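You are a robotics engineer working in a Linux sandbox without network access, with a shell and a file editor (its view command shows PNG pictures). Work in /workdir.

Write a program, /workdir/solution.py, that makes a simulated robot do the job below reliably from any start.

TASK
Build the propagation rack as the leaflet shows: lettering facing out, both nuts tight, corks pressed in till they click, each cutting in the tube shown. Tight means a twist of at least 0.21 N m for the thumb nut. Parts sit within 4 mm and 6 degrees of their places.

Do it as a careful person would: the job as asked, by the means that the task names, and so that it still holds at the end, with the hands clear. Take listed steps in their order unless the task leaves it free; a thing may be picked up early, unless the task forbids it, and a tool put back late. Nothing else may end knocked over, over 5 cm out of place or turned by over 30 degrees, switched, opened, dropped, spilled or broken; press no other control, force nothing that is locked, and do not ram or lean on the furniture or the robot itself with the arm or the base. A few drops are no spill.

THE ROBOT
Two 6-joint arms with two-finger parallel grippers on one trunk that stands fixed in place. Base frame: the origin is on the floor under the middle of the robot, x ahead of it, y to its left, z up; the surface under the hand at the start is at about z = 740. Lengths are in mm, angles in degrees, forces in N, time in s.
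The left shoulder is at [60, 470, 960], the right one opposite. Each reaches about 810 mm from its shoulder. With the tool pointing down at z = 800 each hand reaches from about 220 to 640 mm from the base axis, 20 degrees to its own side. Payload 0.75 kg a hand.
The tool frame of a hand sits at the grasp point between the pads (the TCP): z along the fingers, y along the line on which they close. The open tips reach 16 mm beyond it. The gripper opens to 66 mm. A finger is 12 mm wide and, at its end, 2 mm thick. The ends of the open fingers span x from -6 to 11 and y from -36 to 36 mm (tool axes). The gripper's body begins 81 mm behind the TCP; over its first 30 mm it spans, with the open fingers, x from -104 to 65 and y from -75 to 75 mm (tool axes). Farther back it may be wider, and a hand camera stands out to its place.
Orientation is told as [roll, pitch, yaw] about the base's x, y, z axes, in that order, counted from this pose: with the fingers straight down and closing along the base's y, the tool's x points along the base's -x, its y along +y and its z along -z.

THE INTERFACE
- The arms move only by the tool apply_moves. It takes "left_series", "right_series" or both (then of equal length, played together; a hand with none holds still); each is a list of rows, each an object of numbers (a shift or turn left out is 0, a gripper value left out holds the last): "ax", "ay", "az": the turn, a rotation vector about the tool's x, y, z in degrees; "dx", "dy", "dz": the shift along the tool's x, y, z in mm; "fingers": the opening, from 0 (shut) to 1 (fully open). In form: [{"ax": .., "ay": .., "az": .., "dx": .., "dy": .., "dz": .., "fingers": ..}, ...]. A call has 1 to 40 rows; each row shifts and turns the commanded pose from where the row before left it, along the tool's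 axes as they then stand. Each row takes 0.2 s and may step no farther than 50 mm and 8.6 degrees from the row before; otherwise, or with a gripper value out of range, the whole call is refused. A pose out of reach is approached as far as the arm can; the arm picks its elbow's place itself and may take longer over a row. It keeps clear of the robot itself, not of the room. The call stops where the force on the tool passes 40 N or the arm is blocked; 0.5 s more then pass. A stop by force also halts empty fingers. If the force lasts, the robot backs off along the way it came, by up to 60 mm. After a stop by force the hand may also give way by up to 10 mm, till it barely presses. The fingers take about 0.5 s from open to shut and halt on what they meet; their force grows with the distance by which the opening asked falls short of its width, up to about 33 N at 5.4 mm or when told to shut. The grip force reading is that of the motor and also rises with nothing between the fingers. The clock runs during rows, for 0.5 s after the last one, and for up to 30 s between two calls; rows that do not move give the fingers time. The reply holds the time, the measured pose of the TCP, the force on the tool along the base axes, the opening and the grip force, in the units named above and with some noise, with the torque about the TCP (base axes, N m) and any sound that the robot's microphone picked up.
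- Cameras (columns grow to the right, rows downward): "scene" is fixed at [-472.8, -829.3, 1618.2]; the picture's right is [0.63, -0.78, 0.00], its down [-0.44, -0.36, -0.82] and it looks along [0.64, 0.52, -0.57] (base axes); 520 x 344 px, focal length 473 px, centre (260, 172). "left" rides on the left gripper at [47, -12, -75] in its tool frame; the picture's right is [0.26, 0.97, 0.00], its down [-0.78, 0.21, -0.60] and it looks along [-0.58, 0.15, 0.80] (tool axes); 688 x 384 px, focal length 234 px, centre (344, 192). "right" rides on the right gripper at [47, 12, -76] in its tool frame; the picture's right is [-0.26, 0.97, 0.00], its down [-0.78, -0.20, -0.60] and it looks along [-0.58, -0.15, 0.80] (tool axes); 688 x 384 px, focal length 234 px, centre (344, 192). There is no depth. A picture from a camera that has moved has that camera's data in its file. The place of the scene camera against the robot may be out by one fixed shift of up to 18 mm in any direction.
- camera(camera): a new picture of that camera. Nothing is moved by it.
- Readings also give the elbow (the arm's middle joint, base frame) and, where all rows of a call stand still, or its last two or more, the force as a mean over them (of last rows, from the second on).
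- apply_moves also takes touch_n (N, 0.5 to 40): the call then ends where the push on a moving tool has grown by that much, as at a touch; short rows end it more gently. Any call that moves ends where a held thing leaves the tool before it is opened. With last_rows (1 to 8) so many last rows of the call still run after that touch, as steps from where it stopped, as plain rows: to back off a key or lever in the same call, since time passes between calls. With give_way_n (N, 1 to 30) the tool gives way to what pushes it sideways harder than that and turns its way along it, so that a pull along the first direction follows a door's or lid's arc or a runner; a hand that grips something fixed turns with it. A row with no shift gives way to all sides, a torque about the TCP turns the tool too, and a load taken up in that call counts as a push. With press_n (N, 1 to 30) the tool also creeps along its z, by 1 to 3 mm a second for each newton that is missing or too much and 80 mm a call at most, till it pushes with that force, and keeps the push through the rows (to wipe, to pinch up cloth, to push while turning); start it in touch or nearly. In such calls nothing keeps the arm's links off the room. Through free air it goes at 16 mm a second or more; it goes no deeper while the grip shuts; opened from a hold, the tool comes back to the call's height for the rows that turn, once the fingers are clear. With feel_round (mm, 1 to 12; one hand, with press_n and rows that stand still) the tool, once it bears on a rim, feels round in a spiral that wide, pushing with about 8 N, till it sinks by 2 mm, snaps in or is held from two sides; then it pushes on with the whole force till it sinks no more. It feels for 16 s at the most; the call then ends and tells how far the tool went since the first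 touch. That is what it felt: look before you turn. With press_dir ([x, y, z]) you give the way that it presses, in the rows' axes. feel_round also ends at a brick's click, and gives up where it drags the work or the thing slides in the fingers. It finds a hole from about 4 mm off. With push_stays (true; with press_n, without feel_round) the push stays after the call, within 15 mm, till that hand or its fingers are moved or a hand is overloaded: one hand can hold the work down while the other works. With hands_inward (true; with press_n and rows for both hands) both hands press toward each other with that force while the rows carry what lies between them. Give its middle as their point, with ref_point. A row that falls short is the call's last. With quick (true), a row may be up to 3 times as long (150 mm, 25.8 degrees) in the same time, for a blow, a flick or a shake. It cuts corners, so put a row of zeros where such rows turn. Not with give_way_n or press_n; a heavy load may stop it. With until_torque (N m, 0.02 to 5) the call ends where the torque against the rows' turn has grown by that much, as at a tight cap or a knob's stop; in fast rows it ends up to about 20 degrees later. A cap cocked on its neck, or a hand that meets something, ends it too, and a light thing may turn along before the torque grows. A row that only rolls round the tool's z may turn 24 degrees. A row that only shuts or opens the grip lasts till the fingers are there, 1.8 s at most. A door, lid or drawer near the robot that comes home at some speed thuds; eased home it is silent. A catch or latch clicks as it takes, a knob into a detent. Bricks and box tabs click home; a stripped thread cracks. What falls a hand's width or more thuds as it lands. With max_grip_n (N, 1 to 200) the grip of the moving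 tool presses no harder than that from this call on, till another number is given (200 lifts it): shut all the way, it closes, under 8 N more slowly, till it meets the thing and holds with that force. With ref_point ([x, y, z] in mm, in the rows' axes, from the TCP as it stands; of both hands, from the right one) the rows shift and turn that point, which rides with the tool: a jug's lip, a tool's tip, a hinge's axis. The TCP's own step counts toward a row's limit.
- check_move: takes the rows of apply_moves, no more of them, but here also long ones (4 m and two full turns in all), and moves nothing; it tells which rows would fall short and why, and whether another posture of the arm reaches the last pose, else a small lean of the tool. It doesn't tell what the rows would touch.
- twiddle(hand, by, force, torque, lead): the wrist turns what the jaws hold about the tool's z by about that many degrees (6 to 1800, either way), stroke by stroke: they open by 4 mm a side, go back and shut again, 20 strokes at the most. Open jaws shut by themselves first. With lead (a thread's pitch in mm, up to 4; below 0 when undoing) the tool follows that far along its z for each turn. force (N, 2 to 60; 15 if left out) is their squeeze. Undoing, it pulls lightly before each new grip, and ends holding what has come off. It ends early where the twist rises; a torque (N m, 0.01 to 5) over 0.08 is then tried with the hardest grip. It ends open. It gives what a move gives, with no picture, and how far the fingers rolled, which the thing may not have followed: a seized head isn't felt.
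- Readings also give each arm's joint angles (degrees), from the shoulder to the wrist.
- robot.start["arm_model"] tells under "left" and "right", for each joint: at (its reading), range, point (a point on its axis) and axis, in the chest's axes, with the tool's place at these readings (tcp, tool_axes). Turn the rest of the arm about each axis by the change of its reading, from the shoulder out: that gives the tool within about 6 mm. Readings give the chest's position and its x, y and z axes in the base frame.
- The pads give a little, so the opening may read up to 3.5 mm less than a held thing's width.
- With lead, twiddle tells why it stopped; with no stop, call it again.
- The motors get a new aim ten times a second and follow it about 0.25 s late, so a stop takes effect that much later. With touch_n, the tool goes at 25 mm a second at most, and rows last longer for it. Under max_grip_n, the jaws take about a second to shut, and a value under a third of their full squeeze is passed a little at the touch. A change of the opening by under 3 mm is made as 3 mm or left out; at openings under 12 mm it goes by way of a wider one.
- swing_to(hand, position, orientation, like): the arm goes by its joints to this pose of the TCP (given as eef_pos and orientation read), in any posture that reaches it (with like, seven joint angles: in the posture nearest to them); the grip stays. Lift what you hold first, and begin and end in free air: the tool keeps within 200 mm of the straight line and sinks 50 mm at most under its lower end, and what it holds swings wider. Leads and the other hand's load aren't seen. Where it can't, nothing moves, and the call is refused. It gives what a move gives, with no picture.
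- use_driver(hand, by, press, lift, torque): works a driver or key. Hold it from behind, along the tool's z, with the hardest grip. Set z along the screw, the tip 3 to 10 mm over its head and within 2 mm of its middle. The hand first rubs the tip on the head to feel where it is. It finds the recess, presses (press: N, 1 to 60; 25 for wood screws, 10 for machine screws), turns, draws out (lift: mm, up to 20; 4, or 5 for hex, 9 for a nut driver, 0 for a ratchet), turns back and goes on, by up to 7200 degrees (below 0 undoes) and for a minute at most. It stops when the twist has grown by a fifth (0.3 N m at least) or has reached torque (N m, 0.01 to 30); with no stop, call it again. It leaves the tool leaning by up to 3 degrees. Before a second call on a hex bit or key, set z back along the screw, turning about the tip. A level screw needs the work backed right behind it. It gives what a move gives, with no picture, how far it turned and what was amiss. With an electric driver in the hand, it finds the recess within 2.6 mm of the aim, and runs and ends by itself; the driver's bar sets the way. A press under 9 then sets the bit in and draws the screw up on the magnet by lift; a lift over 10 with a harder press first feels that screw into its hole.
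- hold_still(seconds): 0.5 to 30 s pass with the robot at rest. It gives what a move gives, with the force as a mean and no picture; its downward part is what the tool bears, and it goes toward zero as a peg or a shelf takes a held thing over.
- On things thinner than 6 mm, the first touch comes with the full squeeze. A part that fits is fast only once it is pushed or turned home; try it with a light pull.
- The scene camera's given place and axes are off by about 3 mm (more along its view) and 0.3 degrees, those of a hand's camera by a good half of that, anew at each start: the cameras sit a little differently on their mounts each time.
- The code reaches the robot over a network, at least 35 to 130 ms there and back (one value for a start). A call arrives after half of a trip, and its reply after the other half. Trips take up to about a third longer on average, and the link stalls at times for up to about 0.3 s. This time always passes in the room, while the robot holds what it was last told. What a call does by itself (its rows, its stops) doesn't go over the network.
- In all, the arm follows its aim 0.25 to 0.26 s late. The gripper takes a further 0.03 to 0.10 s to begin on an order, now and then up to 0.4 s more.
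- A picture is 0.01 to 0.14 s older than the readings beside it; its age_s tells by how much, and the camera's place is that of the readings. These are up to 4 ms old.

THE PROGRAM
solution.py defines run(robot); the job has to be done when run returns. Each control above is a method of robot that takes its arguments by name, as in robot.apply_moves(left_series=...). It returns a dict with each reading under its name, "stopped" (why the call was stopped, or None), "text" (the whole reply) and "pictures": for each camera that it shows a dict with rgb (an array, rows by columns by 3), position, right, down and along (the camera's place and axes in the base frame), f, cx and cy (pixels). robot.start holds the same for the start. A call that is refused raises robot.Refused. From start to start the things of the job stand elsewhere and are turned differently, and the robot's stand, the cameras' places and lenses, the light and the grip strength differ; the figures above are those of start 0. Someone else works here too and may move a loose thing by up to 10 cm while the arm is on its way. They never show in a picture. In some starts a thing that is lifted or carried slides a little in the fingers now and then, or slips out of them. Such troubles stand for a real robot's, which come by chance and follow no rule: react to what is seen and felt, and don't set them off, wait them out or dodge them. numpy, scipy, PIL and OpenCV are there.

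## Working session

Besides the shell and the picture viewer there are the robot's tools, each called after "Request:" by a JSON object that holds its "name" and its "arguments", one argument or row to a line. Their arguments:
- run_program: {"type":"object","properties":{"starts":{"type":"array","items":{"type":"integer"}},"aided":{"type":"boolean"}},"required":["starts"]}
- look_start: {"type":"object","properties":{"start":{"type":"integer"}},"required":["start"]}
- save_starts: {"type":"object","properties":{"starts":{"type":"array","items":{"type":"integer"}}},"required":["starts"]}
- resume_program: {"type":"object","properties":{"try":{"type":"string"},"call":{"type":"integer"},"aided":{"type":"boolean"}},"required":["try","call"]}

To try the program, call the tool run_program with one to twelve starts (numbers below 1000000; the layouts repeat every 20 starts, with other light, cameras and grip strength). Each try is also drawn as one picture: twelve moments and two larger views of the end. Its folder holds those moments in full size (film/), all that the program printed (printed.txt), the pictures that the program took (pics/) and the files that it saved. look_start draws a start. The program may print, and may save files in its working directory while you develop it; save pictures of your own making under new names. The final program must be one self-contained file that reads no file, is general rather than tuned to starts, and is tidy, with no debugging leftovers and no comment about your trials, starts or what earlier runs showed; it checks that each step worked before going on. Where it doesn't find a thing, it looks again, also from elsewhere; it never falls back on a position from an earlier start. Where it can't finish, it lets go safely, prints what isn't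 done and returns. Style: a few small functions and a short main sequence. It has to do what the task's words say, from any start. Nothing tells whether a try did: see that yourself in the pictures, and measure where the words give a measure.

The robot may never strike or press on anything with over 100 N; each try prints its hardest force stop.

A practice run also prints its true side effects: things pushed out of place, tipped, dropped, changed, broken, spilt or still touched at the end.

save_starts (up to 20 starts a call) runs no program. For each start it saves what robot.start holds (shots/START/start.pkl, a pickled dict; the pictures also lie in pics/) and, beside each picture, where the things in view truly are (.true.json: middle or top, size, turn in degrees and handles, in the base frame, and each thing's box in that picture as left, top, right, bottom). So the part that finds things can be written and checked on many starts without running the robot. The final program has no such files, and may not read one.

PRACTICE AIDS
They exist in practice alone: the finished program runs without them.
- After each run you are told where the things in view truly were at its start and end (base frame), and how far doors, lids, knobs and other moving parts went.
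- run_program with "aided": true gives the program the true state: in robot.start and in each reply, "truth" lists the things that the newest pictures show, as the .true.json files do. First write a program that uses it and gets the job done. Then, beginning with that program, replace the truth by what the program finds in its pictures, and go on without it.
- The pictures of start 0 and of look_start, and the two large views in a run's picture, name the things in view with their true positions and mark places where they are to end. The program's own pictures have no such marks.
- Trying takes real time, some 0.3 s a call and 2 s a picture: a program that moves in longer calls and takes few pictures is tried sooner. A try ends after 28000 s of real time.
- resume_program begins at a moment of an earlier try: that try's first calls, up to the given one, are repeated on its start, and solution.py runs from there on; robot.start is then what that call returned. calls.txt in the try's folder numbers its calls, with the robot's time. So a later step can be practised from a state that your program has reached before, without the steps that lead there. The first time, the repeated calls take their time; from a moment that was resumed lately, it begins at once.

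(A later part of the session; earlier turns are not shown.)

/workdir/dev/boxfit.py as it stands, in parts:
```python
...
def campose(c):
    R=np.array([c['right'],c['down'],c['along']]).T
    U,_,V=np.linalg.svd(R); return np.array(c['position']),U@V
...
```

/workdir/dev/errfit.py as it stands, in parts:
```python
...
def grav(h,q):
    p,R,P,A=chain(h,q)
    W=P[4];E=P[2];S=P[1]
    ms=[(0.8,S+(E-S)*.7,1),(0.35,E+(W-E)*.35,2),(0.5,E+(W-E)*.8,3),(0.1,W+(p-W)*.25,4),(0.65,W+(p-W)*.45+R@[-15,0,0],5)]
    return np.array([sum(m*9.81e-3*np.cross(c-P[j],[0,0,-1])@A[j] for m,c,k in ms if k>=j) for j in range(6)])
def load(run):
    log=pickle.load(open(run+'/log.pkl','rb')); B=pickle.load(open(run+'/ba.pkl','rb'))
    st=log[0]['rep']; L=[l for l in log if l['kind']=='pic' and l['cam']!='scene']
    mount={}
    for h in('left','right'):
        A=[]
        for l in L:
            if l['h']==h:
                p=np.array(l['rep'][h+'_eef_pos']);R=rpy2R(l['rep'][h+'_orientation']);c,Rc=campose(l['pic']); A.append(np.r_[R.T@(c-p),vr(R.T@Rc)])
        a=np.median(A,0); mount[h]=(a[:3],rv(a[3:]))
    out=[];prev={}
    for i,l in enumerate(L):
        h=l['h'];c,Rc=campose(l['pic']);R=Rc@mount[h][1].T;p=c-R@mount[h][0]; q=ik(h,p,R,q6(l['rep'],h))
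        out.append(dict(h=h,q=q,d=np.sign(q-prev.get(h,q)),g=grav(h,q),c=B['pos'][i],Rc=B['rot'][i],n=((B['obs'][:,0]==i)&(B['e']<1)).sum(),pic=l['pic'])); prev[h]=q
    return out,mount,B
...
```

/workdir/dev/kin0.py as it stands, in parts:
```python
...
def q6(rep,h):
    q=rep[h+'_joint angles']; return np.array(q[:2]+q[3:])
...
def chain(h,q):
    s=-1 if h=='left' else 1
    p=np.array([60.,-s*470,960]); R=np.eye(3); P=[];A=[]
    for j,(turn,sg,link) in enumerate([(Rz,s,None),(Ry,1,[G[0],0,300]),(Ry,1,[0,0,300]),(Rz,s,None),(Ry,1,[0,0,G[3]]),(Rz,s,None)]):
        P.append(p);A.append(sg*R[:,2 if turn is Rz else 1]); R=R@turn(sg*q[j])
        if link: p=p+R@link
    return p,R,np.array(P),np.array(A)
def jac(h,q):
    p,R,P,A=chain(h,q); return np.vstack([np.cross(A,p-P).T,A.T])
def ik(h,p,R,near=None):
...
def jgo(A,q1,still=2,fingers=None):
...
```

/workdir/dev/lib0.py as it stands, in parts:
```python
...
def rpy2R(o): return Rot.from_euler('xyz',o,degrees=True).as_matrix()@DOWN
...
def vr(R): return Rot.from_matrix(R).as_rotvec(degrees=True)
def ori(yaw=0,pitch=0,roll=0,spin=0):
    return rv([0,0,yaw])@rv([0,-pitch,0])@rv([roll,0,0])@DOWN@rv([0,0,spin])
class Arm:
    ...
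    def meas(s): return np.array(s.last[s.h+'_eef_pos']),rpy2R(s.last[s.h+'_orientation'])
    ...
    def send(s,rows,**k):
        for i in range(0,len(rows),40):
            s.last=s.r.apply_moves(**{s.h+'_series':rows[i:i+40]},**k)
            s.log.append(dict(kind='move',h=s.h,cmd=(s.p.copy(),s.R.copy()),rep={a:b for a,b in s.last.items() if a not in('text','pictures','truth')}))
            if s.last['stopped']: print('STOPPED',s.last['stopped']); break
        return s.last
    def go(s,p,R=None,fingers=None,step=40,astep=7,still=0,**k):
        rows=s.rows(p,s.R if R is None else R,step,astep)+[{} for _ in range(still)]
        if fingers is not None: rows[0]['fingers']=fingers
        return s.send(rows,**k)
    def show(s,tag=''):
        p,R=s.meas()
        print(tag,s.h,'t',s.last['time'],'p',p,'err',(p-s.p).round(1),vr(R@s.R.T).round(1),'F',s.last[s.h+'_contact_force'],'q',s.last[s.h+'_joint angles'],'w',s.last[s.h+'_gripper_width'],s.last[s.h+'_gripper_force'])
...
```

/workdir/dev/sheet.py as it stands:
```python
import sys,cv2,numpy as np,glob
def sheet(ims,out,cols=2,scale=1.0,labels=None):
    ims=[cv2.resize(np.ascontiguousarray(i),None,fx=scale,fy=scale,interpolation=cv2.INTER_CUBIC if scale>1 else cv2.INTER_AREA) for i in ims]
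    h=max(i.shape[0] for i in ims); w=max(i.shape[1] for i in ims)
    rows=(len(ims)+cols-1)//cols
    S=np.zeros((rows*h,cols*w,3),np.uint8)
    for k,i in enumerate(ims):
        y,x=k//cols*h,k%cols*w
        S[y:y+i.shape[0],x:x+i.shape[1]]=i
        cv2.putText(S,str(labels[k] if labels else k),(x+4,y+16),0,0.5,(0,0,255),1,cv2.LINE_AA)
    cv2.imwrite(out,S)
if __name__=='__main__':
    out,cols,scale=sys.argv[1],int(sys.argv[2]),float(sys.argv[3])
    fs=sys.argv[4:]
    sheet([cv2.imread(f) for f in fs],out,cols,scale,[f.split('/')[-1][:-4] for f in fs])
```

```bash
cd /workdir; cat > dev/errfit2.py <<'E'
from errfit import *
def gn(res,x,n=5,sc=1.0):
    for it in range(n):
        r=res(x); J=np.array([(res(x+np.eye(len(x))[i]*1e-3)-r)/1e-3 for i in range(len(x))]).T
        w=1/np.sqrt(1+(r/sc)**2) if it>1 else np.ones(len(r))
        H=(J*w[:,None]**2).T@J+1e-9*np.eye(len(x)); x=x-np.linalg.solve(H,J.T@(w*w*r))
    return x,res(x),np.sqrt(np.diag(np.linalg.inv(H)))
if __name__=='__main__':
  for run in sys.argv[1:]:
    D,mount,B=load(run); D=[d for d in D if d['n']>60]
    for use in('og','ogs','ogb'):
        def res(x):
            out=[]; RG=rv(x[3:6])
            for d in D:
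                a=x[7:].reshape(2,-1)[int(d['h']=='right')]
                dq=a[:6]+a[6:12]*d['g']*('g' in use)+a[24:30]*np.tanh(d['g']/.02)*('s' in use)
                p,R=chain(d['h'],d['q']+dq)[:2]; m=mount[d['h']]
                c=p+R@(m[0]+a[18:21]); Rc=R@rv(a[21:24])@m[1]
                if 'b' in use: c=rv(a[15:18])@(c-[60,0,960])+[60,0,960]+a[12:15]; Rc=rv(a[15:18])@Rc
                cb=(RG@(d['c']-[400,0,900]))*(1+x[6]/100)+[400,0,900]+x[:3]
                out.append(np.r_[c-cb,6*vr(Rc@(RG@d['Rc']).T)])
            return np.r_[np.ravel(out),x[7:]*np.tile([.3,.3,.3,.1,.1,.1]+[2]*6+[.1]*3+[.5]*3+[.3]*3+[3]*3+[1]*6,2)]
        x,r,sd=gn(res,np.zeros(67),4)
        E=r[:6*len(D)].reshape(-1,6)/[1,1,1,6,6,6]
        print(run,use,'res',1.48*np.median(abs(E),0),'gauge',x[:7])
        print(np.c_[x[7:37].reshape(5,6),x[37:].reshape(5,6)])
        if use=='og': pickle.dump(x,open(run+'/err.pkl','wb'))
E
python3 dev/errfit2.py runs/004_start0 >/tmp/o1 & python3 dev/errfit2.py runs/004_start13 > /tmp/o2; wait; cat /tmp/o1 /tmp/o2
```

```text
runs/004_start0 og res [ 0.59  0.4   0.52  0.06  0.07  0.04] gauge [-5.14  5.69  0.17  1.22  1.31 -1.03  1.67]
[[-0.15 -0.68  0.06 -1.13  2.58 -0.2  -0.71 -0.99  0.44  3.31  0.08  3.21]
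 [ 0.    0.01  0.03  0.05  0.04  0.01  0.    0.03  0.05 -0.12  0.02  0.04]
 [ 0.    0.    0.    0.    0.    0.    0.    0.    0.    0.    0.    0.  ]
 [ 1.18 -0.14 -2.38  0.1   0.09 -0.    0.77  1.11 -0.25  0.11 -0.3  -0.  ]
 [ 0.    0.    0.    0.    0.    0.    0.    0.    0.    0.    0.    0.  ]]
runs/004_start0 ogs res [ 0.55  0.36  0.49  0.05  0.06  0.04] gauge [-5.04  5.67  0.23  1.21  1.31 -1.03  1.68]
[[-0.16 -0.62  0.09 -1.13  2.56 -0.21 -0.72 -0.9   0.44  3.33  0.05  3.19]
 [ 0.    0.01  0.02  0.    0.02  0.01  0.    0.03  0.03  0.04 -0.04 -0.01]
 [ 0.    0.    0.    0.    0.    0.    0.    0.    0.    0.    0.    0.  ]
 [ 1.17 -0.14 -2.36  0.1   0.09 -0.    0.8   1.1  -0.34  0.12 -0.29 -0.  ]
 [ 0.   -0.05  0.01  0.01  0.03  0.    0.   -0.08  0.04 -0.06  0.04  0.01]]
runs/004_start0 ogb res [ 0.35  0.29  0.33  0.05  0.06  0.03] gauge [-5.78  5.54 -3.34  1.1   1.43 -1.14  1.9 ]
[[ 0.05 -0.49 -0.03 -1.2   2.5  -0.17 -0.54 -0.14  0.38  3.45  0.02  3.38]
 [ 0.    0.01 -0.01  0.02  0.11 -0.05  0.    0.    0.    0.11  0.02  0.01]
 [-0.3   2.25 -0.91 -0.07  0.29  0.08  0.3  -2.25  0.91  0.1  -0.3  -0.09]
 [ 1.1  -0.29 -1.44  0.09  0.09  0.    0.93  1.38  0.35  0.12 -0.26 -0.  ]
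 [ 0.    0.    0.    0.    0.    0.    0.    0.    0.    0.    0.    0.  ]]
runs/004_start13 og res [ 0.37  0.29  0.5   0.04  0.07  0.04] gauge [ -0.4  -10.91  -1.56  -0.56   0.61  -0.09   0.49]
[[ 0.93 -0.02 -0.04  0.1  -1.68  1.29 -1.59 -0.45  0.28  1.99  2.05 -1.34]
 [ 0.   -0.01 -0.04  0.06 -0.02  0.03  0.    0.01  0.04 -0.1   0.16  0.16]
 [ 0.    0.    0.    0.    0.    0.    0.    0.    0.    0.    0.    0.  ]
 [-0.99  0.23  1.52  0.11  0.04 -0.    0.59  0.64  1.32 -0.07  0.17 -0.01]
 [ 0.    0.    0.    0.    0.    0.    0.    0.    0.    0.    0.    0.  ]]
runs/004_start13 ogs res [ 0.38  0.28  0.49  0.04  0.06  0.04] gauge [ -0.41 -10.89  -1.44  -0.56   0.61  -0.09   0.49]
[[ 0.92 -0.03 -0.02  0.11 -1.67  1.29 -1.59 -0.41  0.26  1.99  2.09 -1.34]
 [ 0.   -0.01 -0.05  0.01 -0.04  0.02  0.    0.01  0.04 -0.09  0.18  0.02]
 [ 0.    0.    0.    0.    0.    0.    0.    0.    0.    0.    0.    0.  ]
 [-1.    0.24  1.48  0.11  0.03 -0.    0.58  0.65  1.28 -0.07  0.17 -0.01]
 [ 0.   -0.   -0.    0.01  0.02  0.01  0.   -0.04  0.02  0.   -0.01  0.05]]
runs/004_start13 ogb res [ 0.39  0.3   0.45  0.04  0.05  0.03] gauge [ -1.33 -10.89  -4.37  -0.79   0.75  -0.1    0.57]
[[ 0.95  0.   -0.15  0.03 -1.71  1.28 -1.39  0.01  0.47  2.1   2.09 -1.21]
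 [ 0.   -0.01 -0.03  0.02 -0.01  0.03  0.    0.02  0.01  0.24  0.11  0.16]
 [-1.09  0.66 -1.07 -0.25  0.25  0.04  1.09 -0.66  1.07  0.12 -0.33 -0.07]
 [-1.08  0.17  1.86  0.1   0.05 -0.    0.47  0.72  1.7  -0.09  0.17 -0.01]
 [ 0.    0.    0.    0.    0.    0.    0.    0.    0.    0.    0.    0.  ]]
```

```bash
cd /workdir; cat > dev/geo0.py <<'E'
from errfit import *
import cv2
from sheet import sheet
def posed(run):
    D,mount,B=load(run); x=pickle.load(open(run+'/err.pkl','rb'))
    for d in D:
        a=x[7:].reshape(2,-1)[int(d['h']=='right')]
        p,R=chain(d['h'],d['q']+a[:6]+a[6:12]*d['g'])[:2]; m=mount[d['h']]
        d['p']=p+R@(m[0]+a[18:21]); d['R']=R@rv(a[21:24])@m[1]; d['mask']=B['mask'][d['h']]
    X=(B['X']-[400,0,900])@rv(x[3:6]).T*(1+x[6]/100)+[400,0,900]+x[:3]
    return D,X,x,mount,B
def extra(run,x,mount,B):
    D=[]
    for l in pickle.load(open(run+'/log.pkl','rb')):
        if l['kind']!='pic' or l['cam']=='scene': continue
        h=l['h'];c,Rc=campose(l['pic']);R=Rc@mount[h][1].T;p=c-R@mount[h][0]; q=ik(h,p,R,q6(l['rep'],h))
        a=x[7:].reshape(2,-1)[int(h=='right')];m=mount[h]
        p,R=chain(h,q+a[:6]+a[6:12]*grav(h,q))[:2]
        D.append(dict(h=h,q=q,pic=l['pic'],p=p+R@(m[0]+a[18:21]),R=R@rv(a[21:24])@m[1],mask=B['mask'][h]))
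    return D
def plane(d,o,ax,ay,xr,yr,s):
    X,Y=np.meshgrid(np.arange(*xr,1/s),np.arange(*yr,1/s)[::-1])
    P=(np.array(o)+X[...,None]*np.array(ax)+Y[...,None]*np.array(ay)-d['p'])@d['R']
    z=np.maximum(P[...,2],1);u=(233.8*P[...,0]/z+343.5).astype('f4');v=(233.8*P[...,1]/z+191.5).astype('f4')
    return cv2.remap(d['pic']['rgb'][:,:,::-1].copy(),u,v,cv2.INTER_CUBIC),cv2.remap(d['mask'],u,v,0),np.linalg.norm(P,axis=2)
def grid(im,xr,yr,s,step=20):
    im=im.copy()
    for x in range(int(np.ceil(xr[0]/step))*step,xr[1],step):
        u=int((x-xr[0])*s); im[::4,u]=(255,0,0); cv2.putText(im,str(x),(u+1,im.shape[0]-3),0,.35,(255,0,0))
    for y in range(int(np.ceil(yr[0]/step))*step,yr[1],step):
        v=im.shape[0]-1-int((y-yr[0])*s); im[v,::4]=(255,0,0); cv2.putText(im,str(y),(1,v-1),0,.35,(255,0,0))
    return im
def mosaic(D,o,ax,ay,xr,yr,s):
    A=0;W=1e-20;n=np.cross(ax,ay)
    for d in D:
        im,m,r=plane(d,o,ax,ay,xr,yr,s); c=np.maximum((d['p']-o)@n,0)/r; w=m*(c**2/r*200)**3
        A=A+im*w[...,None];W=W+w
    return (A/W[...,None]).astype('u1')
E
cat > /tmp/a.py <<'E'
import sys; sys.path.insert(0,'/workdir/dev')
from geo0 import *
D,X,x,mount,B=posed('runs/004_start0'); D+=extra('runs/003_start0',x,mount,B)
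pickle.dump((D,X),open('v/D0.pkl','wb'))
h,b=np.histogram(X[:,2],np.arange(720,800,2)); print(list(zip(b,h)))
ims=[]
for z,c in((749,(365,255)),(765,(365,255)),(749,(365,-409)),(785,(365,-409))):
    a=((-140,140),(-130,130),2.8); ims.append(grid(mosaic(D,np.array([*c,z]),[0,-1,0],[1,0,0],*a),*a))
sheet(ims,'v/a.png',2)
m=(X[:,0]>520)&(X[:,0]<800)&(X[:,1]>-20)&(X[:,1]<450)&(X[:,2]>750); P=X[m]
for k in range(6):
    c=P.mean(0);n=np.linalg.svd(P-c,full_matrices=False)[2][2]; e=abs((P-c)@n); P=P[e<np.percentile(e,90)]
print(c,n,P.min(0),P.max(0))
E
python3 /tmp/a.py
```

```text
[(np.int64(720), np.int64(2)), (np.int64(722), np.int64(0)), (np.int64(724), np.int64(4)), (np.int64(726), np.int64(3)), (np.int64(728), np.int64(4)), (np.int64(730), np.int64(4)), (np.int64(732), np.int64(6)), (np.int64(734), np.int64(9)), (np.int64(736), np.int64(4)), (np.int64(738), np.int64(5)), (np.int64(740), np.int64(13)), (np.int64(742), np.int64(31)), (np.int64(744), np.int64(30)), (np.int64(746), np.int64(41)), (np.int64(748), np.int64(46)), (np.int64(750), np.int64(53)), (np.int64(752), np.int64(70)), (np.int64(754), np.int64(69)), (np.int64(756), np.int64(62)), (np.int64(758), np.int64(44)), (np.int64(760), np.int64(51)), (np.int64(762), np.int64(49)), (np.int64(764), np.int64(44)), (np.int64(766), np.int64(54)), (np.int64(768), np.int64(75)), (np.int64(770), np.int64(105)), (np.int64(772), np.int64(78)), (np.int64(774), np.int64(68)), (np.int64(776), np.int64(42)), (np.int64(778), np.int64(26)), (np.int64(780), np.int64(26)), (np.int64(782), np.int64(35)), (np.int64(784), np.int64(25)), (np.int64(786), np.int64(26)), (np.int64(788), np.int64(32)), (np.int64(790), np.int64(20)), (np.int64(792), np.int64(24)), (np.int64(794), np.int64(17)), (np.int64(796), np.int64(24))]
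[ 620.87  200.86  890.33] [ 0.87 -0.04 -0.5 ] [ 533.91    2.95  752.8 ] [  693.33   422.77  1008.7 ]
```

View /workdir/v/a.png

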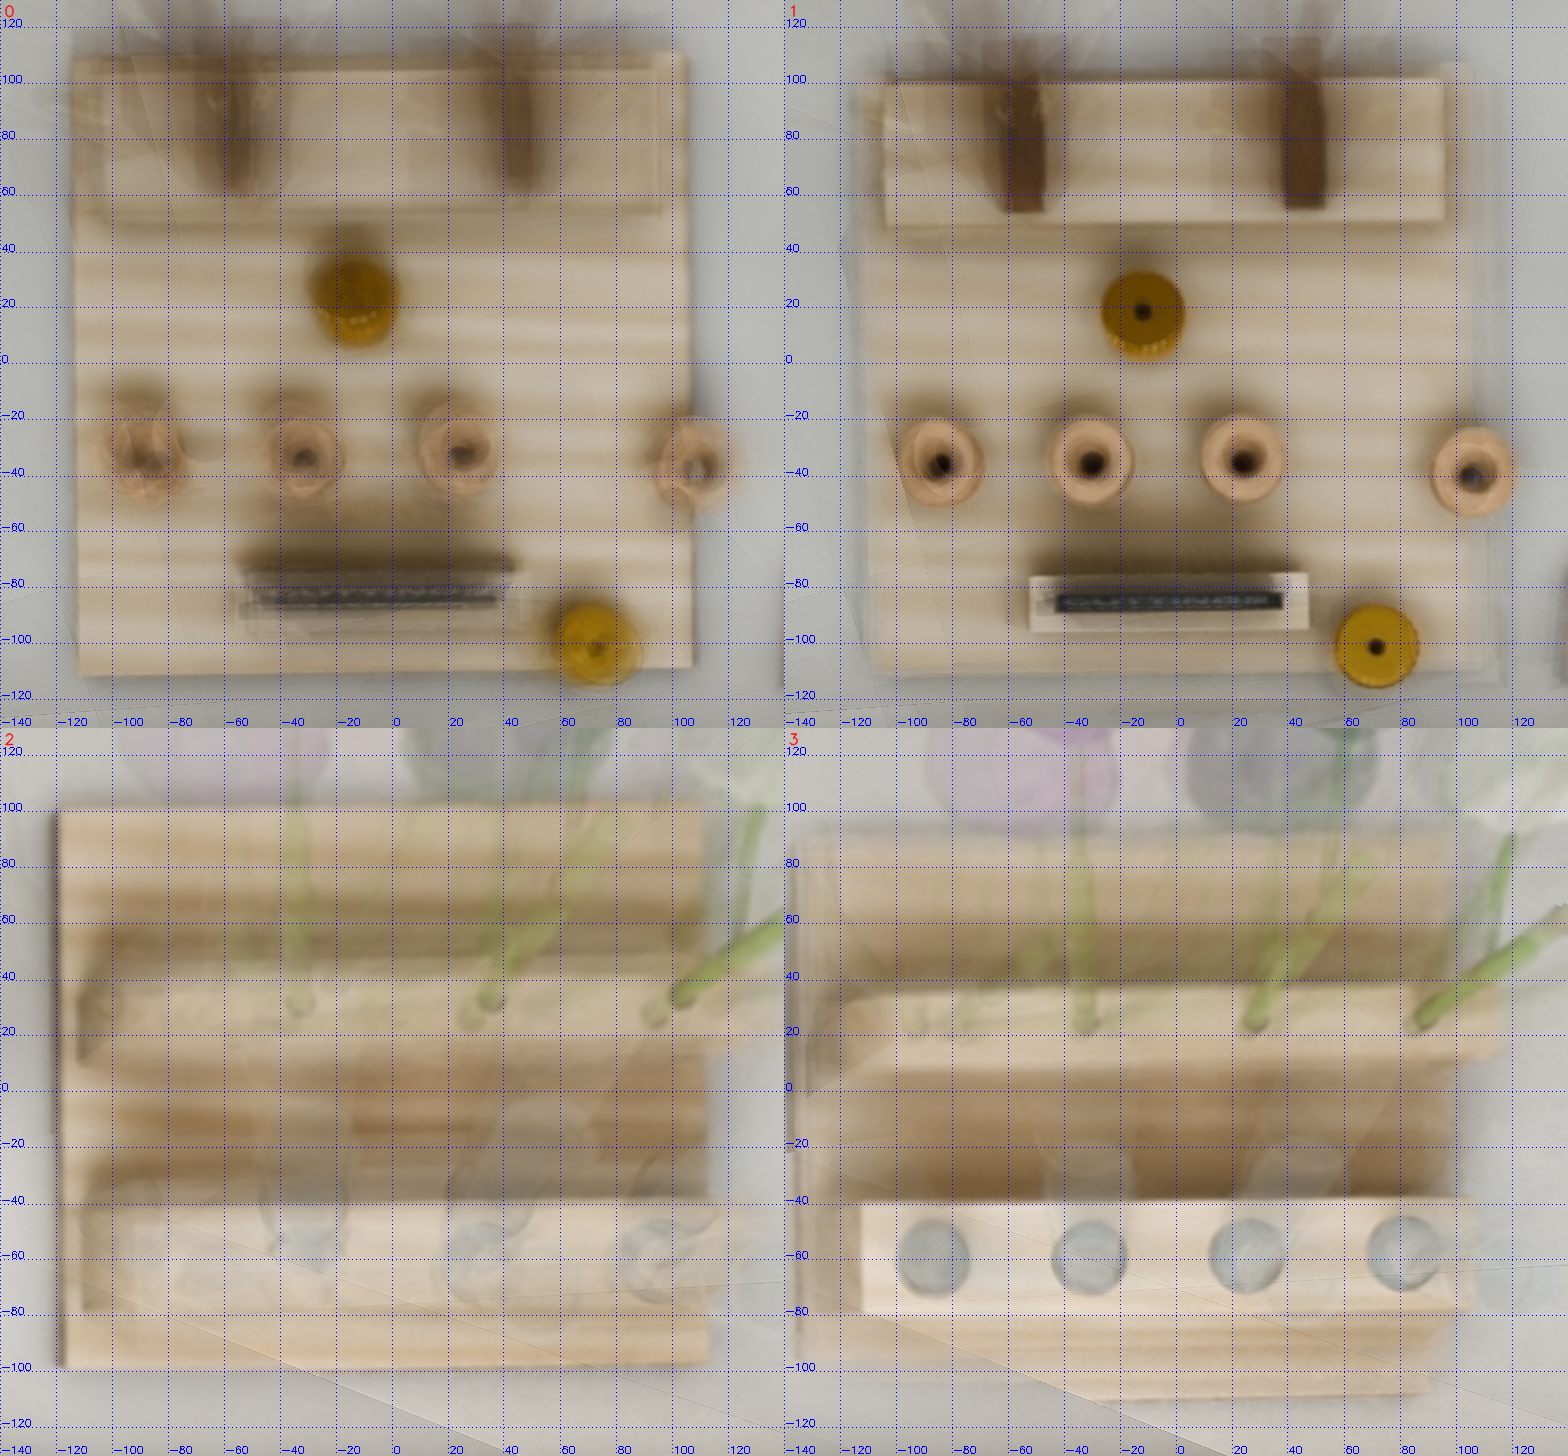

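```bash
cd /workdir; cat >> dev/kin0.py <<'E'
def qmeas(r,h):
    q=q6(r,h); p,R=chain(h,q)[:2]; J=jac(h,q)*np.r_[[np.pi/180/.1]*3,[1/.06]*3][:,None]
    e=np.r_[(r[h+'_eef_pos']-p)/.1,vr(rpy2R(r[h+'_orientation'])@R.T)/.06]
    return q+np.linalg.solve(J.T@J+np.eye(6)/.04**2,J.T@e)
E
cat > solution.py <<'E'
import sys; sys.path.insert(0,'/workdir/dev')
from kin0 import *
np.set_printoptions(precision=2,suppress=True,linewidth=170,sign=' ',floatmode='fixed')
def run(robot):
    log=[]; f=open('out.txt','w')
    a=Arm(robot,'left',log); h='left'
    def P(*x): print(*x,file=f,flush=True)
    def cmd(c,tag,n=1,still=0):
        c0=ik(h,a.p,a.R,c)
        a.send(sum((a.rows(*chain(h,c0+(c-c0)*(i+1)/n)[:2],50,8.6) for i in range(n)),[])+[{} for _ in range(still)])
        q=qmeas(a.last,h); P(tag,c-c00,q-c00,c-q,a.last[h+'_contact_force'])
    for pose in ((np.array([430,60,900.]),ori(-45,20)),):
        c=c00=ik(h,*pose); jgo(a,c)
        for s,k,n in((.25,10,1),(-.25,12,1),(.1,22,1),(-2,3,1),(2,3,5)):
            for i in range(k): c=c+s; cmd(c,'%5.2f'%s,n)
        for i in range(3): cmd(c,'still',1,4)
        for amp in(1.5,2,1.5,2):
            c=c00+np.random.uniform(-2,2,6)
            rows=[]
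            for i in range(12): rows+=a.rows(*chain(h,c+amp*(1-i/12)*(-1)**(i//2))[:2],50,8.6)
            rows+=a.rows(*chain(h,c)[:2]); a.send(rows); P('dither',c-qmeas(a.last,h))
    P('touch'); a.go([330,60,800],ori(-45,0))
    for k in ({'touch_n':3},{'touch_n':8},{}):
        a.go([330,60,775]); a.show()
        a.go([330,60,725],step=5,**k); r=a.last; P(k,r['stopped'],r['time'],r['left_eef_pos'],r['left_orientation'],r['left_contact_force'])
        a.send([{}]); r=a.last; P('  zero',r['left_eef_pos'],r['left_orientation'],r['left_contact_force'])
        a.p,a.R=a.meas()
        for i in range(5):
            a.go(a.p+[0,0,4]); r=a.last; P('  up',a.p,r['left_eef_pos'],r['left_orientation'],r['left_contact_force'])
    a.go([330,60,900])
E
```

```text
(no output)
```

Request:
{"name": "run_program", "arguments": {
  "starts": [3]
}}

```text
start 3: the program ran to its end; ended at 87 s after 84 calls; force stops 1, the hardest at 40 N; side effects: none; picture: runs/005_start3/film.png
truly, at the start (base frame, mm): rack base middle [458.0, -40.0, 753.0], turned -84.0 degrees; rack rail middle [320.0, -35.0, 746.0], turned -94.0 degrees; name plate middle [335.0, 305.0, 770.0], turned -90.0 degrees; rack upright middle [589.0, 387.0, 748.0], turned -5.0 degrees; rack upright middle [495.0, 255.0, 798.0], turned -90.0 degrees; rooting tube middle [330.0, -279.0, 804.0], turned -86.0 degrees; green cutting middle [458.0, -381.0, 845.0], turned -86.0 degrees; rooting tube middle [334.0, -335.0, 804.0], turned -86.0 degrees; pink cutting middle [449.0, -270.0, 845.0], turned -86.0 degrees; rooting tube middle [338.0, -391.0, 804.0], turned -86.0 degrees; white cutting middle [462.0, -437.0, 845.0], turned -86.0 degrees; rooting tube middle [343.0, -447.0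, 804.0], turned -86.0 degrees; purple cutting middle [453.0, -326.0, 845.0], turned -86.0 degrees; thumb nut middle [438.0, 350.0, 757.0], turned -90.0 degrees; thumb nut middle [438.0, 260.0, 757.0], turned -90.0 degrees; bored cork middle [385.0, 386.0, 760.0], turned -90.0 degrees
truly, at the end (base frame, mm): rack base middle [458.0, -40.0, 753.0], turned -84.0 degrees; rack rail middle [325.0, -45.0, 746.0], turned -94.0 degrees; name plate middle [335.0, 305.0, 770.0], turned -90.0 degrees; rack upright middle [589.0, 387.0, 748.0], turned -5.0 degrees; rack upright middle [495.0, 255.0, 798.0], turned -90.0 degrees; rooting tube middle [330.0, -279.0, 804.0], turned -86.0 degrees; green cutting middle [458.0, -381.0, 845.0], turned -86.0 degrees; rooting tube middle [334.0, -335.0, 804.0], turned -86.0 degrees; pink cutting middle [449.0, -270.0, 845.0], turned -86.0 degrees; rooting tube middle [338.0, -391.0, 804.0], turned -86.0 degrees; white cutting middle [462.0, -437.0, 845.0], turned -86.0 degrees; rooting tube middle [343.0, -447.0, 804.0], turned -86.0 degrees; purple cutting middle [453.0, -326.0, 845.0], turned -86.0 degrees; thumb nut middle [438.0, 350.0, 757.0], turned -90.0 degrees; thumb nut middle [438.0, 260.0, 757.0], turned -90.0 degrees; bored cork middle [385.0, 386.0, 760.0], turned -90.0 degrees
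 left t 65.5 p [ 335.50   56.60  780.60] err [ 5.50 -3.40  5.60] [-0.20 -0.40 -0.10] F [0.9, -0.6, 2.9] q [56.4, 41.7, 0.0, 81.4, -0.2, 56.5, 11.4] w 65.9 0.0
STOPPED stopped in row 4 (left hand): the force on the tool changed by as much as was asked; the commanded pose now lies on the row's line, as far along as the tool got
 left t 72.3 p [ 333.30   59.90  774.30] err [ 3.30 -0.10 -0.70] [ 0.10  0.10 -0.00] F [5.2, -6.9, -2.0] q [56.4, 41.8, 0.0, 82.7, -0.1, 55.1, 11.5] w 65.9 0.0
STOPPED stopped in row 5 (left hand): the force on the tool changed by as much as was asked; the commanded pose now lies on the row's line, as far along as the tool got
 left t 79.2 p [ 332.00   61.30  773.70] err [ 2.00  1.30 -1.30] [ 0.00  0.00  0.10] F [4.4, -5.4, -0.7] q [56.4, 40.9, 0.0, 84.6, -0.2, 53.0, 11.7] w 65.9 0.1
STOPPED stopped in row 10 (left hand): the force on the tool passed its limit at 40 N (the readings are from after the stop); the commanded pose is now the measured one
```

```bash
cd /workdir; cat $(ls -d runs/* | tail -1)/out.txt | cut -c1-6,44-
```

```text
 0.25  [ 0.08  0.22  0.23  0.50  0.35 -0.28] [ 0.17  0.03  0.02 -0.25 -0.10  0.53] [-2.4, 2.4, 1.4]
 0.25  [ 0.09  0.54  0.21  0.71  0.73 -0.29] [ 0.41 -0.04  0.29 -0.21 -0.23  0.79] [-4.0, 6.4, 0.4]
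 0.25  [ 0.36  0.63  0.18  0.81  0.90  0.01] [ 0.39  0.12  0.57 -0.06 -0.15  0.74] [0.4, 0.9, 2.7]
 0.25  [ 0.85  0.96  0.18  0.81  1.50  1.10] [ 0.15  0.04  0.82  0.19 -0.50 -0.10] [0.7, 0.7, 2.2]
 0.25  [ 0.90  1.00  0.72  1.31  1.53  1.11] [ 0.35  0.25  0.53 -0.06 -0.28  0.14] [2.3, -2.0, 2.9]
 0.25  [ 1.16  1.43  0.87  1.70  2.20  1.12] [ 0.34  0.07  0.63 -0.20 -0.70  0.38] [-4.4, 5.2, 0.7]
 0.25  [ 1.35  1.60  0.93  1.79  2.45  1.30] [ 0.40  0.15  0.82 -0.04 -0.70  0.45] [-0.8, 2.8, 1.2]
 0.25  [ 1.82  1.78  1.23  1.79  2.36  1.82] [ 0.18  0.22  0.77  0.21 -0.36  0.18] [0.7, 0.7, 2.6]
 0.25  [ 1.88  2.00  1.43  2.32  2.74  1.91] [ 0.37  0.25  0.82 -0.07 -0.49  0.34] [0.8, 0.0, 2.9]
 0.25  [ 2.14  2.41  1.52  2.57  3.22  2.09] [ 0.36  0.09  0.98 -0.07 -0.72  0.41] [-0.9, 2.3, 2.1]
-0.25  [ 2.17  2.42  1.56  2.22  2.61  2.22] [ 0.08 -0.17  0.69  0.03 -0.36  0.03] [3.3, -2.9, 2.2]
-0.25  [ 2.13  2.39  1.62  2.09  2.64  2.01] [-0.13 -0.39  0.38 -0.09 -0.64 -0.01] [-1.8, 1.7, 0.8]
-0.25  [ 1.95  2.40  1.20  2.10  2.64  1.81] [-0.20 -0.65  0.55 -0.35 -0.89 -0.06] [-4.7, 5.8, 0.0]
-0.25  [ 1.85  2.39  1.19  1.79  1.74  1.80] [-0.35 -0.89  0.31 -0.29 -0.24 -0.30] [-1.4, -0.1, -1.5]
-0.25  [ 1.52  2.40  1.13  1.37  1.54  1.58] [-0.27 -1.15  0.12 -0.12 -0.29 -0.33] [0.8, -1.8, -2.1]
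-0.25  [ 1.42  2.31  1.08  1.10  1.42  1.43] [-0.42 -1.31 -0.08 -0.10 -0.42 -0.43] [2.0, -3.8, -4.3]
-0.25  [ 1.00  1.94  1.08  1.00  0.89  0.92] [-0.25 -1.19 -0.33 -0.25 -0.14 -0.17] [2.2, -3.5, -3.8]
-0.25  [ 0.85  1.87  0.60  0.50  0.94  0.71] [-0.35 -1.37 -0.10 -0.00 -0.44 -0.21] [-0.3, -0.9, -5.0]
-0.25  [ 0.44  1.41  0.50  0.61  0.72  0.22] [-0.19 -1.16 -0.25 -0.36 -0.47  0.03] [1.6, -2.7, -3.4]
-0.25  [ 0.26  1.30  0.17  0.19  0.70  0.18] [-0.26 -1.30 -0.17 -0.19 -0.70 -0.18] [0.0, -0.7, -4.7]
-0.25  [-0.02  0.88  0.02  0.11  0.26 -0.09] [-0.23 -1.13 -0.27 -0.36 -0.51 -0.16] [0.4, -1.5, -3.0]
-0.25  [-0.09  0.89 -0.83 -0.40  0.41 -0.18] [-0.41 -1.39  0.33 -0.10 -0.91 -0.32] [1.9, -2.0, -4.4]
 0.10  [-0.13  0.66 -0.81 -0.28  0.13 -0.38] [-0.27 -1.06  0.41 -0.12 -0.53 -0.02] [3.5, -5.5, -1.6]
 0.10  [-0.14  0.62 -0.78 -0.21 -0.05 -0.39] [-0.16 -0.92  0.48 -0.09 -0.25  0.09] [7.5, -8.8, -0.5]
 0.10  [-0.13  0.66 -0.80 -0.08  0.20 -0.49] [-0.07 -0.86  0.60 -0.12 -0.40  0.29] [6.3, -8.4, -1.3]
 0.10  [-0.14  0.62 -0.59  0.10  0.25 -0.50] [ 0.04 -0.72  0.49 -0.20 -0.35  0.40] [6.6, -6.4, -0.5]
 0.10  [-0.12  0.62 -0.59  0.10  0.32 -0.49] [ 0.12 -0.62  0.59 -0.10 -0.32  0.49] [3.8, -4.6, -0.7]
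 0.10  [-0.11  0.63 -0.37  0.11  0.25 -0.49] [ 0.21 -0.53  0.47 -0.01 -0.15  0.59] [4.9, -4.2, -0.8]
 0.10  [-0.12  0.60 -0.32  0.19  1.02  0.09] [ 0.32 -0.40  0.52  0.01 -0.82  0.11] [-1.8, 2.7, -0.8]
 0.10  [-0.02  0.65 -0.39  0.21  0.73  0.21] [ 0.32 -0.35  0.69  0.09 -0.43  0.09] [1.4, -1.0, 1.8]
 0.10  [ 0.10  0.63 -0.35  0.37  1.00  0.38] [ 0.30 -0.23  0.75  0.03 -0.60  0.02] [-4.0, 4.7, 0.1]
 0.10  [ 0.28  0.66 -0.39  0.40  0.92  0.49] [ 0.22 -0.16  0.89  0.10 -0.42  0.01] [1.3, -1.1, 3.0]
 0.10  [ 0.32  0.66 -0.28  0.40  1.33  0.61] [ 0.28 -0.06  0.88  0.20 -0.73 -0.01] [-2.2, 4.3, 0.7]
 0.10  [ 0.43  0.68 -0.22  0.39  1.13  0.71] [ 0.27  0.02  0.92  0.31 -0.43 -0.01] [2.4, -1.0, 3.1]
 0.10  [ 0.42  0.91 -0.21  0.97  1.53  0.69] [ 0.38 -0.11  1.01 -0.17 -0.73  0.11] [-0.2, 0.6, 2.4]
 0.10  [ 0.41  0.90 -0.01  0.97  1.33  0.69] [ 0.49  0.00  0.91 -0.07 -0.43  0.21] [1.8, -1.5, 2.9]
 0.10  [ 0.49  1.00 -0.01  1.09  1.51  0.69] [ 0.51 -0.00  1.01 -0.09 -0.51  0.31] [0.0, 0.5, 2.4]
 0.10  [ 0.59  1.02  0.35  1.13  1.44  0.81] [ 0.51  0.08  0.75 -0.03 -0.34  0.29] [0.2, -0.1, 3.0]
 0.10  [ 0.77  1.11  0.38  1.11  1.52  1.01] [ 0.43  0.09  0.82  0.09 -0.32  0.19] [0.9, -0.2, 2.9]
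 0.10  [ 0.96  1.50  0.36  1.10  1.60  1.21] [ 0.34 -0.20  0.94  0.20 -0.30  0.09] [-2.1, 2.9, 1.9]
 0.10  [ 1.15  1.48  0.41  1.13  1.94  1.43] [ 0.25 -0.08  0.99  0.27 -0.54 -0.03] [0.0, 2.5, 2.2]
 0.10  [ 1.22  1.53  0.50  1.12  1.92  1.52] [ 0.28 -0.03  1.00  0.38 -0.42 -0.02] [1.5, -1.4, 2.5]
 0.10  [ 1.42  1.56  0.61  1.18  2.15  1.81] [ 0.18  0.04  0.99  0.42 -0.55 -0.21] [-1.0, 1.2, 2.2]
 0.10  [ 1.45  1.85  0.65  1.71  2.46  1.81] [ 0.25 -0.15  1.05 -0.01 -0.76 -0.11] [-2.7, 2.2, 1.9]
-2.00  [-0.38  0.71  0.19  0.18  0.12 -0.49] [ 0.08 -1.01 -0.49 -0.48 -0.42  0.19] [0.6, 0.5, -3.6]
-2.00  [-2.16 -0.67 -2.60 -1.91 -1.59 -2.21] [-0.14 -1.63  0.30 -0.39 -0.71 -0.09] [1.0, 0.0, -4.8]
-2.00  [-4.35 -2.70 -4.32 -3.59 -3.69 -4.59] [ 0.05 -1.60  0.02 -0.71 -0.61  0.29] [0.6, -0.2, -3.5]
 2.00  [-2.39 -2.04 -3.39 -2.50 -1.98 -2.49] [ 0.09 -0.26  1.09  0.20 -0.32  0.19] [1.1, -1.2, 3.2]
 2.00  [-0.57 -0.47 -1.09 -0.29 -0.03 -0.59] [ 0.27  0.17  0.79 -0.01 -0.27  0.29] [1.5, -0.8, 3.1]
 2.00  [ 1.47  1.97  0.44  1.69  2.08  1.39] [ 0.23 -0.27  1.26  0.01 -0.38  0.31] [0.2, 1.5, 2.2]
still  [ 1.50  2.14  0.41  1.71  2.32  1.80] [ 0.20 -0.44  1.29 -0.01 -0.62 -0.10] [-1.3, 3.5, 2.6]
still  [ 1.52  2.15  0.43  1.70  2.33  1.81] [ 0.18 -0.45  1.27  0.00 -0.63 -0.11] [-1.3, 2.3, 1.8]
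still  [ 1.53  2.17  0.46  1.70  2.30  1.81] [ 0.17 -0.47  1.24  0.00 -0.60 -0.11] [0.1, 2.2, 1.7]
dither]
dither]
dither]
dither]
touch
{'touc: the force on the tool changed by as much as was asked; the commanded pose now lies on the row's line, as far along as the tool got 67.0 [335.4, 56.6, 770.2] [0.0, -0.5, -44.9] [1.7, -3.1, 0.7]
  zero.9] [1.6, -2.1, 0.9]
  up [, 770.3] [0.0, -0.4, -44.9] [2.9, -4.4, -3.1]
  up [, 770.5] [0.2, 0.1, -44.9] [5.4, -6.9, -5.9]
  up [, 774.3] [0.1, 0.0, -44.9] [4.3, -8.4, -4.9]
  up [, 777.7] [0.2, 0.3, -44.9] [3.3, -4.0, -4.6]
  up [, 779.6] [0.3, 0.7, -44.9] [-0.6, -0.7, -5.7]
{'touc: the force on the tool changed by as much as was asked; the commanded pose now lies on the row's line, as far along as the tool got 73.9 [334.9, 57.5, 770.2] [-0.2, -1.5, -44.9] [2.2, -2.3, 0.6]
  zero4.9] [1.7, -2.2, 0.2]
  up [, 770.2] [-0.1, -1.4, -44.9] [1.0, -2.2, -2.7]
  up [, 770.0] [0.0, -0.8, -44.9] [1.5, -1.7, -4.4]
  up [, 772.8] [0.0, -0.5, -44.9] [2.5, -4.0, -4.6]
  up [, 775.8] [0.1, -0.5, -44.9] [1.8, -4.2, -5.3]
  up [, 779.8] [0.0, -0.7, -44.9] [3.2, -5.4, -5.8]
{} sto on the tool passed its limit at 40 N (the readings are from after the stop); the commanded pose is now the measured one 81.7 [339.1, 49.8, 770.2] [-1.0, -4.5, -44.8] [3.8, -4.7, 0.2]
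  zero4.8] [2.9, -4.4, -0.8]
  up [, 770.6] [-0.9, -4.1, -44.8] [2.3, -4.7, -3.1]
  up [, 770.5] [-0.7, -3.6, -44.8] [5.1, -9.0, -5.3]
  up [, 771.6] [-0.7, -3.2, -44.9] [2.6, -4.2, -5.3]
  up [, 776.2] [-0.7, -3.2, -44.8] [2.3, -4.7, -5.1]
  up [, 780.5] [-0.7, -3.2, -44.8] [2.5, -4.6, -4.8]
```

```bash
cd /workdir; grep -E "dither|  up|zero" runs/005_start3/out.txt | head -12; python3 - <<'E'
import sys; sys.path.insert(0,'/workdir/dev')
from kin0 import *
from boxfit import campose
np.set_printoptions(precision=2,suppress=True,linewidth=170,sign=' ')
for s in range(0,20,3):
    d=pickle.load(open(f'shots/{s}/start.pkl','rb')); o=[]
    for h in('left','right'):
        c,Rc=campose(d['pictures'][h]); p,R=chain(h,qmeas(d,h))[:2]
        o+=[R.T@(c-p),vr(R.T@Rc)]
    print(*o)
for run in('004_start0','004_start13'):
  log=pickle.load(open(f'runs/{run}/log.pkl','rb'))
  for h in('left','right'):
    M=[l for l in log if l['kind']=='move' and l['h']==h]; E=[];D=[];prev=None
    for l in M:
        q=qmeas(l['rep'],h); c=ik(h,*l['cmd'],q); E.append(c-q); D.append(c-(c if prev is None else prev)); prev=c
    E=np.array(E);D=np.array(D)
    print(run,h)
    for sg in(1,-1): print('  ',np.array([np.median(E[D[:,j]*sg>5,j]) for j in range(6)]),np.array([np.std(E[D[:,j]*sg>5,j]) for j in range(6)]))
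E
```

```text
dither [-0.11 -0.69  0.47  0.02 -0.39 -0.15]
dither [ 0.10 -0.76  0.78 -0.35 -0.43  0.11]
dither [-0.06 -0.83  0.98  0.06 -0.32  0.08]
dither [ 0.02 -0.77  0.49 -0.45 -0.47  0.48]
  zero [335.4, 56.6, 770.2] [0.0, -0.5, -44.9] [1.6, -2.1, 0.9]
  up [ 335.40   56.60  774.20] [335.3, 56.9, 770.3] [0.0, -0.4, -44.9] [2.9, -4.4, -3.1]
  up [ 335.40   56.60  778.20] [334.3, 58.3, 770.5] [0.2, 0.1, -44.9] [5.4, -6.9, -5.9]
  up [ 335.40   56.60  782.20] [334.4, 58.3, 774.3] [0.1, 0.0, -44.9] [4.3, -8.4, -4.9]
  up [ 335.40   56.60  786.20] [333.9, 59.6, 777.7] [0.2, 0.3, -44.9] [3.3, -4.0, -4.6]
  up [ 335.40   56.60  790.20] [333.0, 60.6, 779.6] [0.3, 0.7, -44.9] [-0.6, -0.7, -5.7]
  zero [334.9, 57.6, 770.2] [-0.2, -1.5, -44.9] [1.7, -2.2, 0.2]
  up [ 334.90   57.60  774.20] [334.7, 57.9, 770.2] [-0.1, -1.4, -44.9] [1.0, -2.2, -2.7]
[ 46.54 -13.22 -75.13] [-31.19 -23.96  72.36] [ 45.6   13.79 -75.54] [-25.67 -33.36 100.73]
[ 47.25 -13.22 -75.37] [-31.19 -23.96  72.47] [ 46.08  11.86 -75.31] [-25.74 -33.36 100.88]
[ 46.85 -11.79 -75.14] [-31.11 -24.    72.46] [ 48.75  13.96 -75.4 ] [-25.6  -33.38 100.94]
[ 47.19 -13.05 -75.32] [-31.18 -24.    72.37] [ 45.29  12.35 -75.4 ] [-25.76 -33.44 100.81]
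[ 47.7  -12.16 -75.37] [-31.21 -24.05  72.41] [ 48.57  11.79 -75.1 ] [-25.68 -33.45 100.82]
[ 46.48 -12.18 -75.25] [-31.3  -23.87  72.46] [ 47.51  14.47 -75.46] [-25.77 -33.23 100.9 ]
[ 47.74 -11.77 -74.75] [-31.12 -23.93  72.4 ] [ 49.32  11.12 -75.35] [-25.65 -33.37 100.8 ]
004_start0 left
   [ 0.24  0.49  0.06  0.02  0.06  0.7 ] [ 0.22  0.22  0.28  0.42  0.23  0.29]
   [-0.24 -0.53 -0.58 -0.09 -0.18 -0.12] [ 0.3   0.48  0.38  0.41  0.35  0.41]
004_start0 right
   [ 0.17  0.22  0.32  0.55 -0.01  0.32] [ 0.3   0.52  0.44  0.37  0.37  0.34]
   [-0.3  -0.94 -0.49  0.42 -0.31 -0.5 ] [ 0.22  0.55  0.78  0.28  0.39  0.2 ]
004_start13 left
   [ 0.44  0.31  0.39 -0.5   0.03  0.68] [ 0.1   0.42  0.32  0.68  0.44  0.41]
   [-0.09 -0.61 -0.5  -0.57 -0.26 -0.07] [ 0.32  0.29  0.86  0.2   0.27  0.38]
004_start13 right
   [ 0.29  0.23  0.53 -0.23 -0.12  0.34] [ 0.16  0.35  0.48  0.44  0.3   0.28]
   [-0.1  -0.99 -0.29 -0.31 -0.43 -0.21] [ 0.27  0.41  0.52  0.28  0.37  0.33]
```

```bash
cd /workdir; cat > solution.py <<'E'
import sys; sys.path.insert(0,'/workdir/dev')
from kin0 import *
np.set_printoptions(precision=2,suppress=True,linewidth=170,sign=' ',floatmode='fixed')
def run(robot):
    log=[]; f=open('out.txt','w')
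    a=Arm(robot,'left',log); h='left'
    def P(*x): print(*x,file=f,flush=True)
    def cmd(c,tag,n=1,still=0):
        c0=ik(h,a.p,a.R,c)
        a.send(sum((a.rows(*chain(h,c0+(c-c0)*(i+1)/n)[:2],50,8.6) for i in range(n)),[])+[{} for _ in range(still)])
        q=qmeas(a.last,h); P(tag,q-c00,c-q,a.last[h+'_contact_force'],a.last[h+'_torque'])
    c=c00=ik(h,np.array([430,60,900.]),ori(-45,20)); jgo(a,c)
    for i in range(6): c=c+.002; cmd(c,'tiny')
    for j in(0,1,2,4):
        for i in range(10): c=c+.2*np.eye(6)[j]; cmd(c,'j%d  '%j)
E
python3 - <<'E'
import pickle,cv2,numpy as np,sys
sys.path.insert(0,'dev')
from sheet import sheet
ims=[]
for s in range(20):
    d=pickle.load(open(f'shots/{s}/start.pkl','rb')); im=d['pictures']['left']['rgb'][:,:,::-1]
    im=cv2.resize(im[105:145,245:290],None,fx=5,fy=5,interpolation=cv2.INTER_NEAREST); im[100]=255;im[:,115]=255; ims.append(im)
sheet(ims,'v/a.png',7)
E
```

```text
(no output)
```

Request:
{"name": "run_program", "arguments": {
  "starts": [3]
}}

```text
start 3: the program ran to its end; ended at 38 s after 47 calls; force stops 0; side effects: none; picture: runs/006_start3/film.png
truly, at the start (base frame, mm): rack base middle [458.0, -40.0, 753.0], turned -84.0 degrees; rack rail middle [320.0, -35.0, 746.0], turned -94.0 degrees; name plate middle [335.0, 305.0, 770.0], turned -90.0 degrees; rack upright middle [589.0, 387.0, 748.0], turned -5.0 degrees; rack upright middle [495.0, 255.0, 798.0], turned -90.0 degrees; rooting tube middle [330.0, -279.0, 804.0], turned -86.0 degrees; green cutting middle [458.0, -381.0, 845.0], turned -86.0 degrees; rooting tube middle [334.0, -335.0, 804.0], turned -86.0 degrees; pink cutting middle [449.0, -270.0, 845.0], turned -86.0 degrees; rooting tube middle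 [338.0, -391.0, 804.0], turned -86.0 degrees; white cutting middle [462.0, -437.0, 845.0], turned -86.0 degrees; rooting tube middle [343.0, -447.0, 804.0], turned -86.0 degrees; purple cutting middle [453.0, -326.0, 845.0], turned -86.0 degrees; thumb nut middle [438.0, 350.0, 757.0], turned -90.0 degrees; thumb nut middle [438.0, 260.0, 757.0], turned -90.0 degrees; bored cork middle [385.0, 386.0, 760.0], turned -90.0 degrees
truly, at the end (base frame, mm): rack base middle [458.0, -40.0, 753.0], turned -84.0 degrees; rack rail middle [320.0, -35.0, 746.0], turned -94.0 degrees; name plate middle [335.0, 305.0, 770.0], turned -90.0 degrees; rack upright middle [589.0, 387.0, 748.0], turned -5.0 degrees; rack upright middle [495.0, 255.0, 798.0], turned -90.0 degrees; rooting tube middle [330.0, -279.0, 804.0], turned -86.0 degrees; green cutting middle [458.0, -381.0, 845.0], turned -86.0 degrees; rooting tube middle [334.0, -335.0, 804.0], turned -86.0 degrees; pink cutting middle [449.0, -270.0, 845.0], turned -86.0 degrees; rooting tube middle [338.0, -391.0, 804.0], turned -86.0 degrees; white cutting middle [462.0, -437.0, 845.0], turned -86.0 degrees; rooting tube middle [343.0, -447.0, 804.0], turned -86.0 degrees; purple cutting middle [453.0, -326.0, 845.0], turned -86.0 degrees; thumb nut middle [438.0, 350.0, 757.0], turned -90.0 degrees; thumb nut middle [438.0, 260.0, 757.0], turned -90.0 degrees; bored cork middle [385.0, 386.0, 760.0], turned -90.0 degrees
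```

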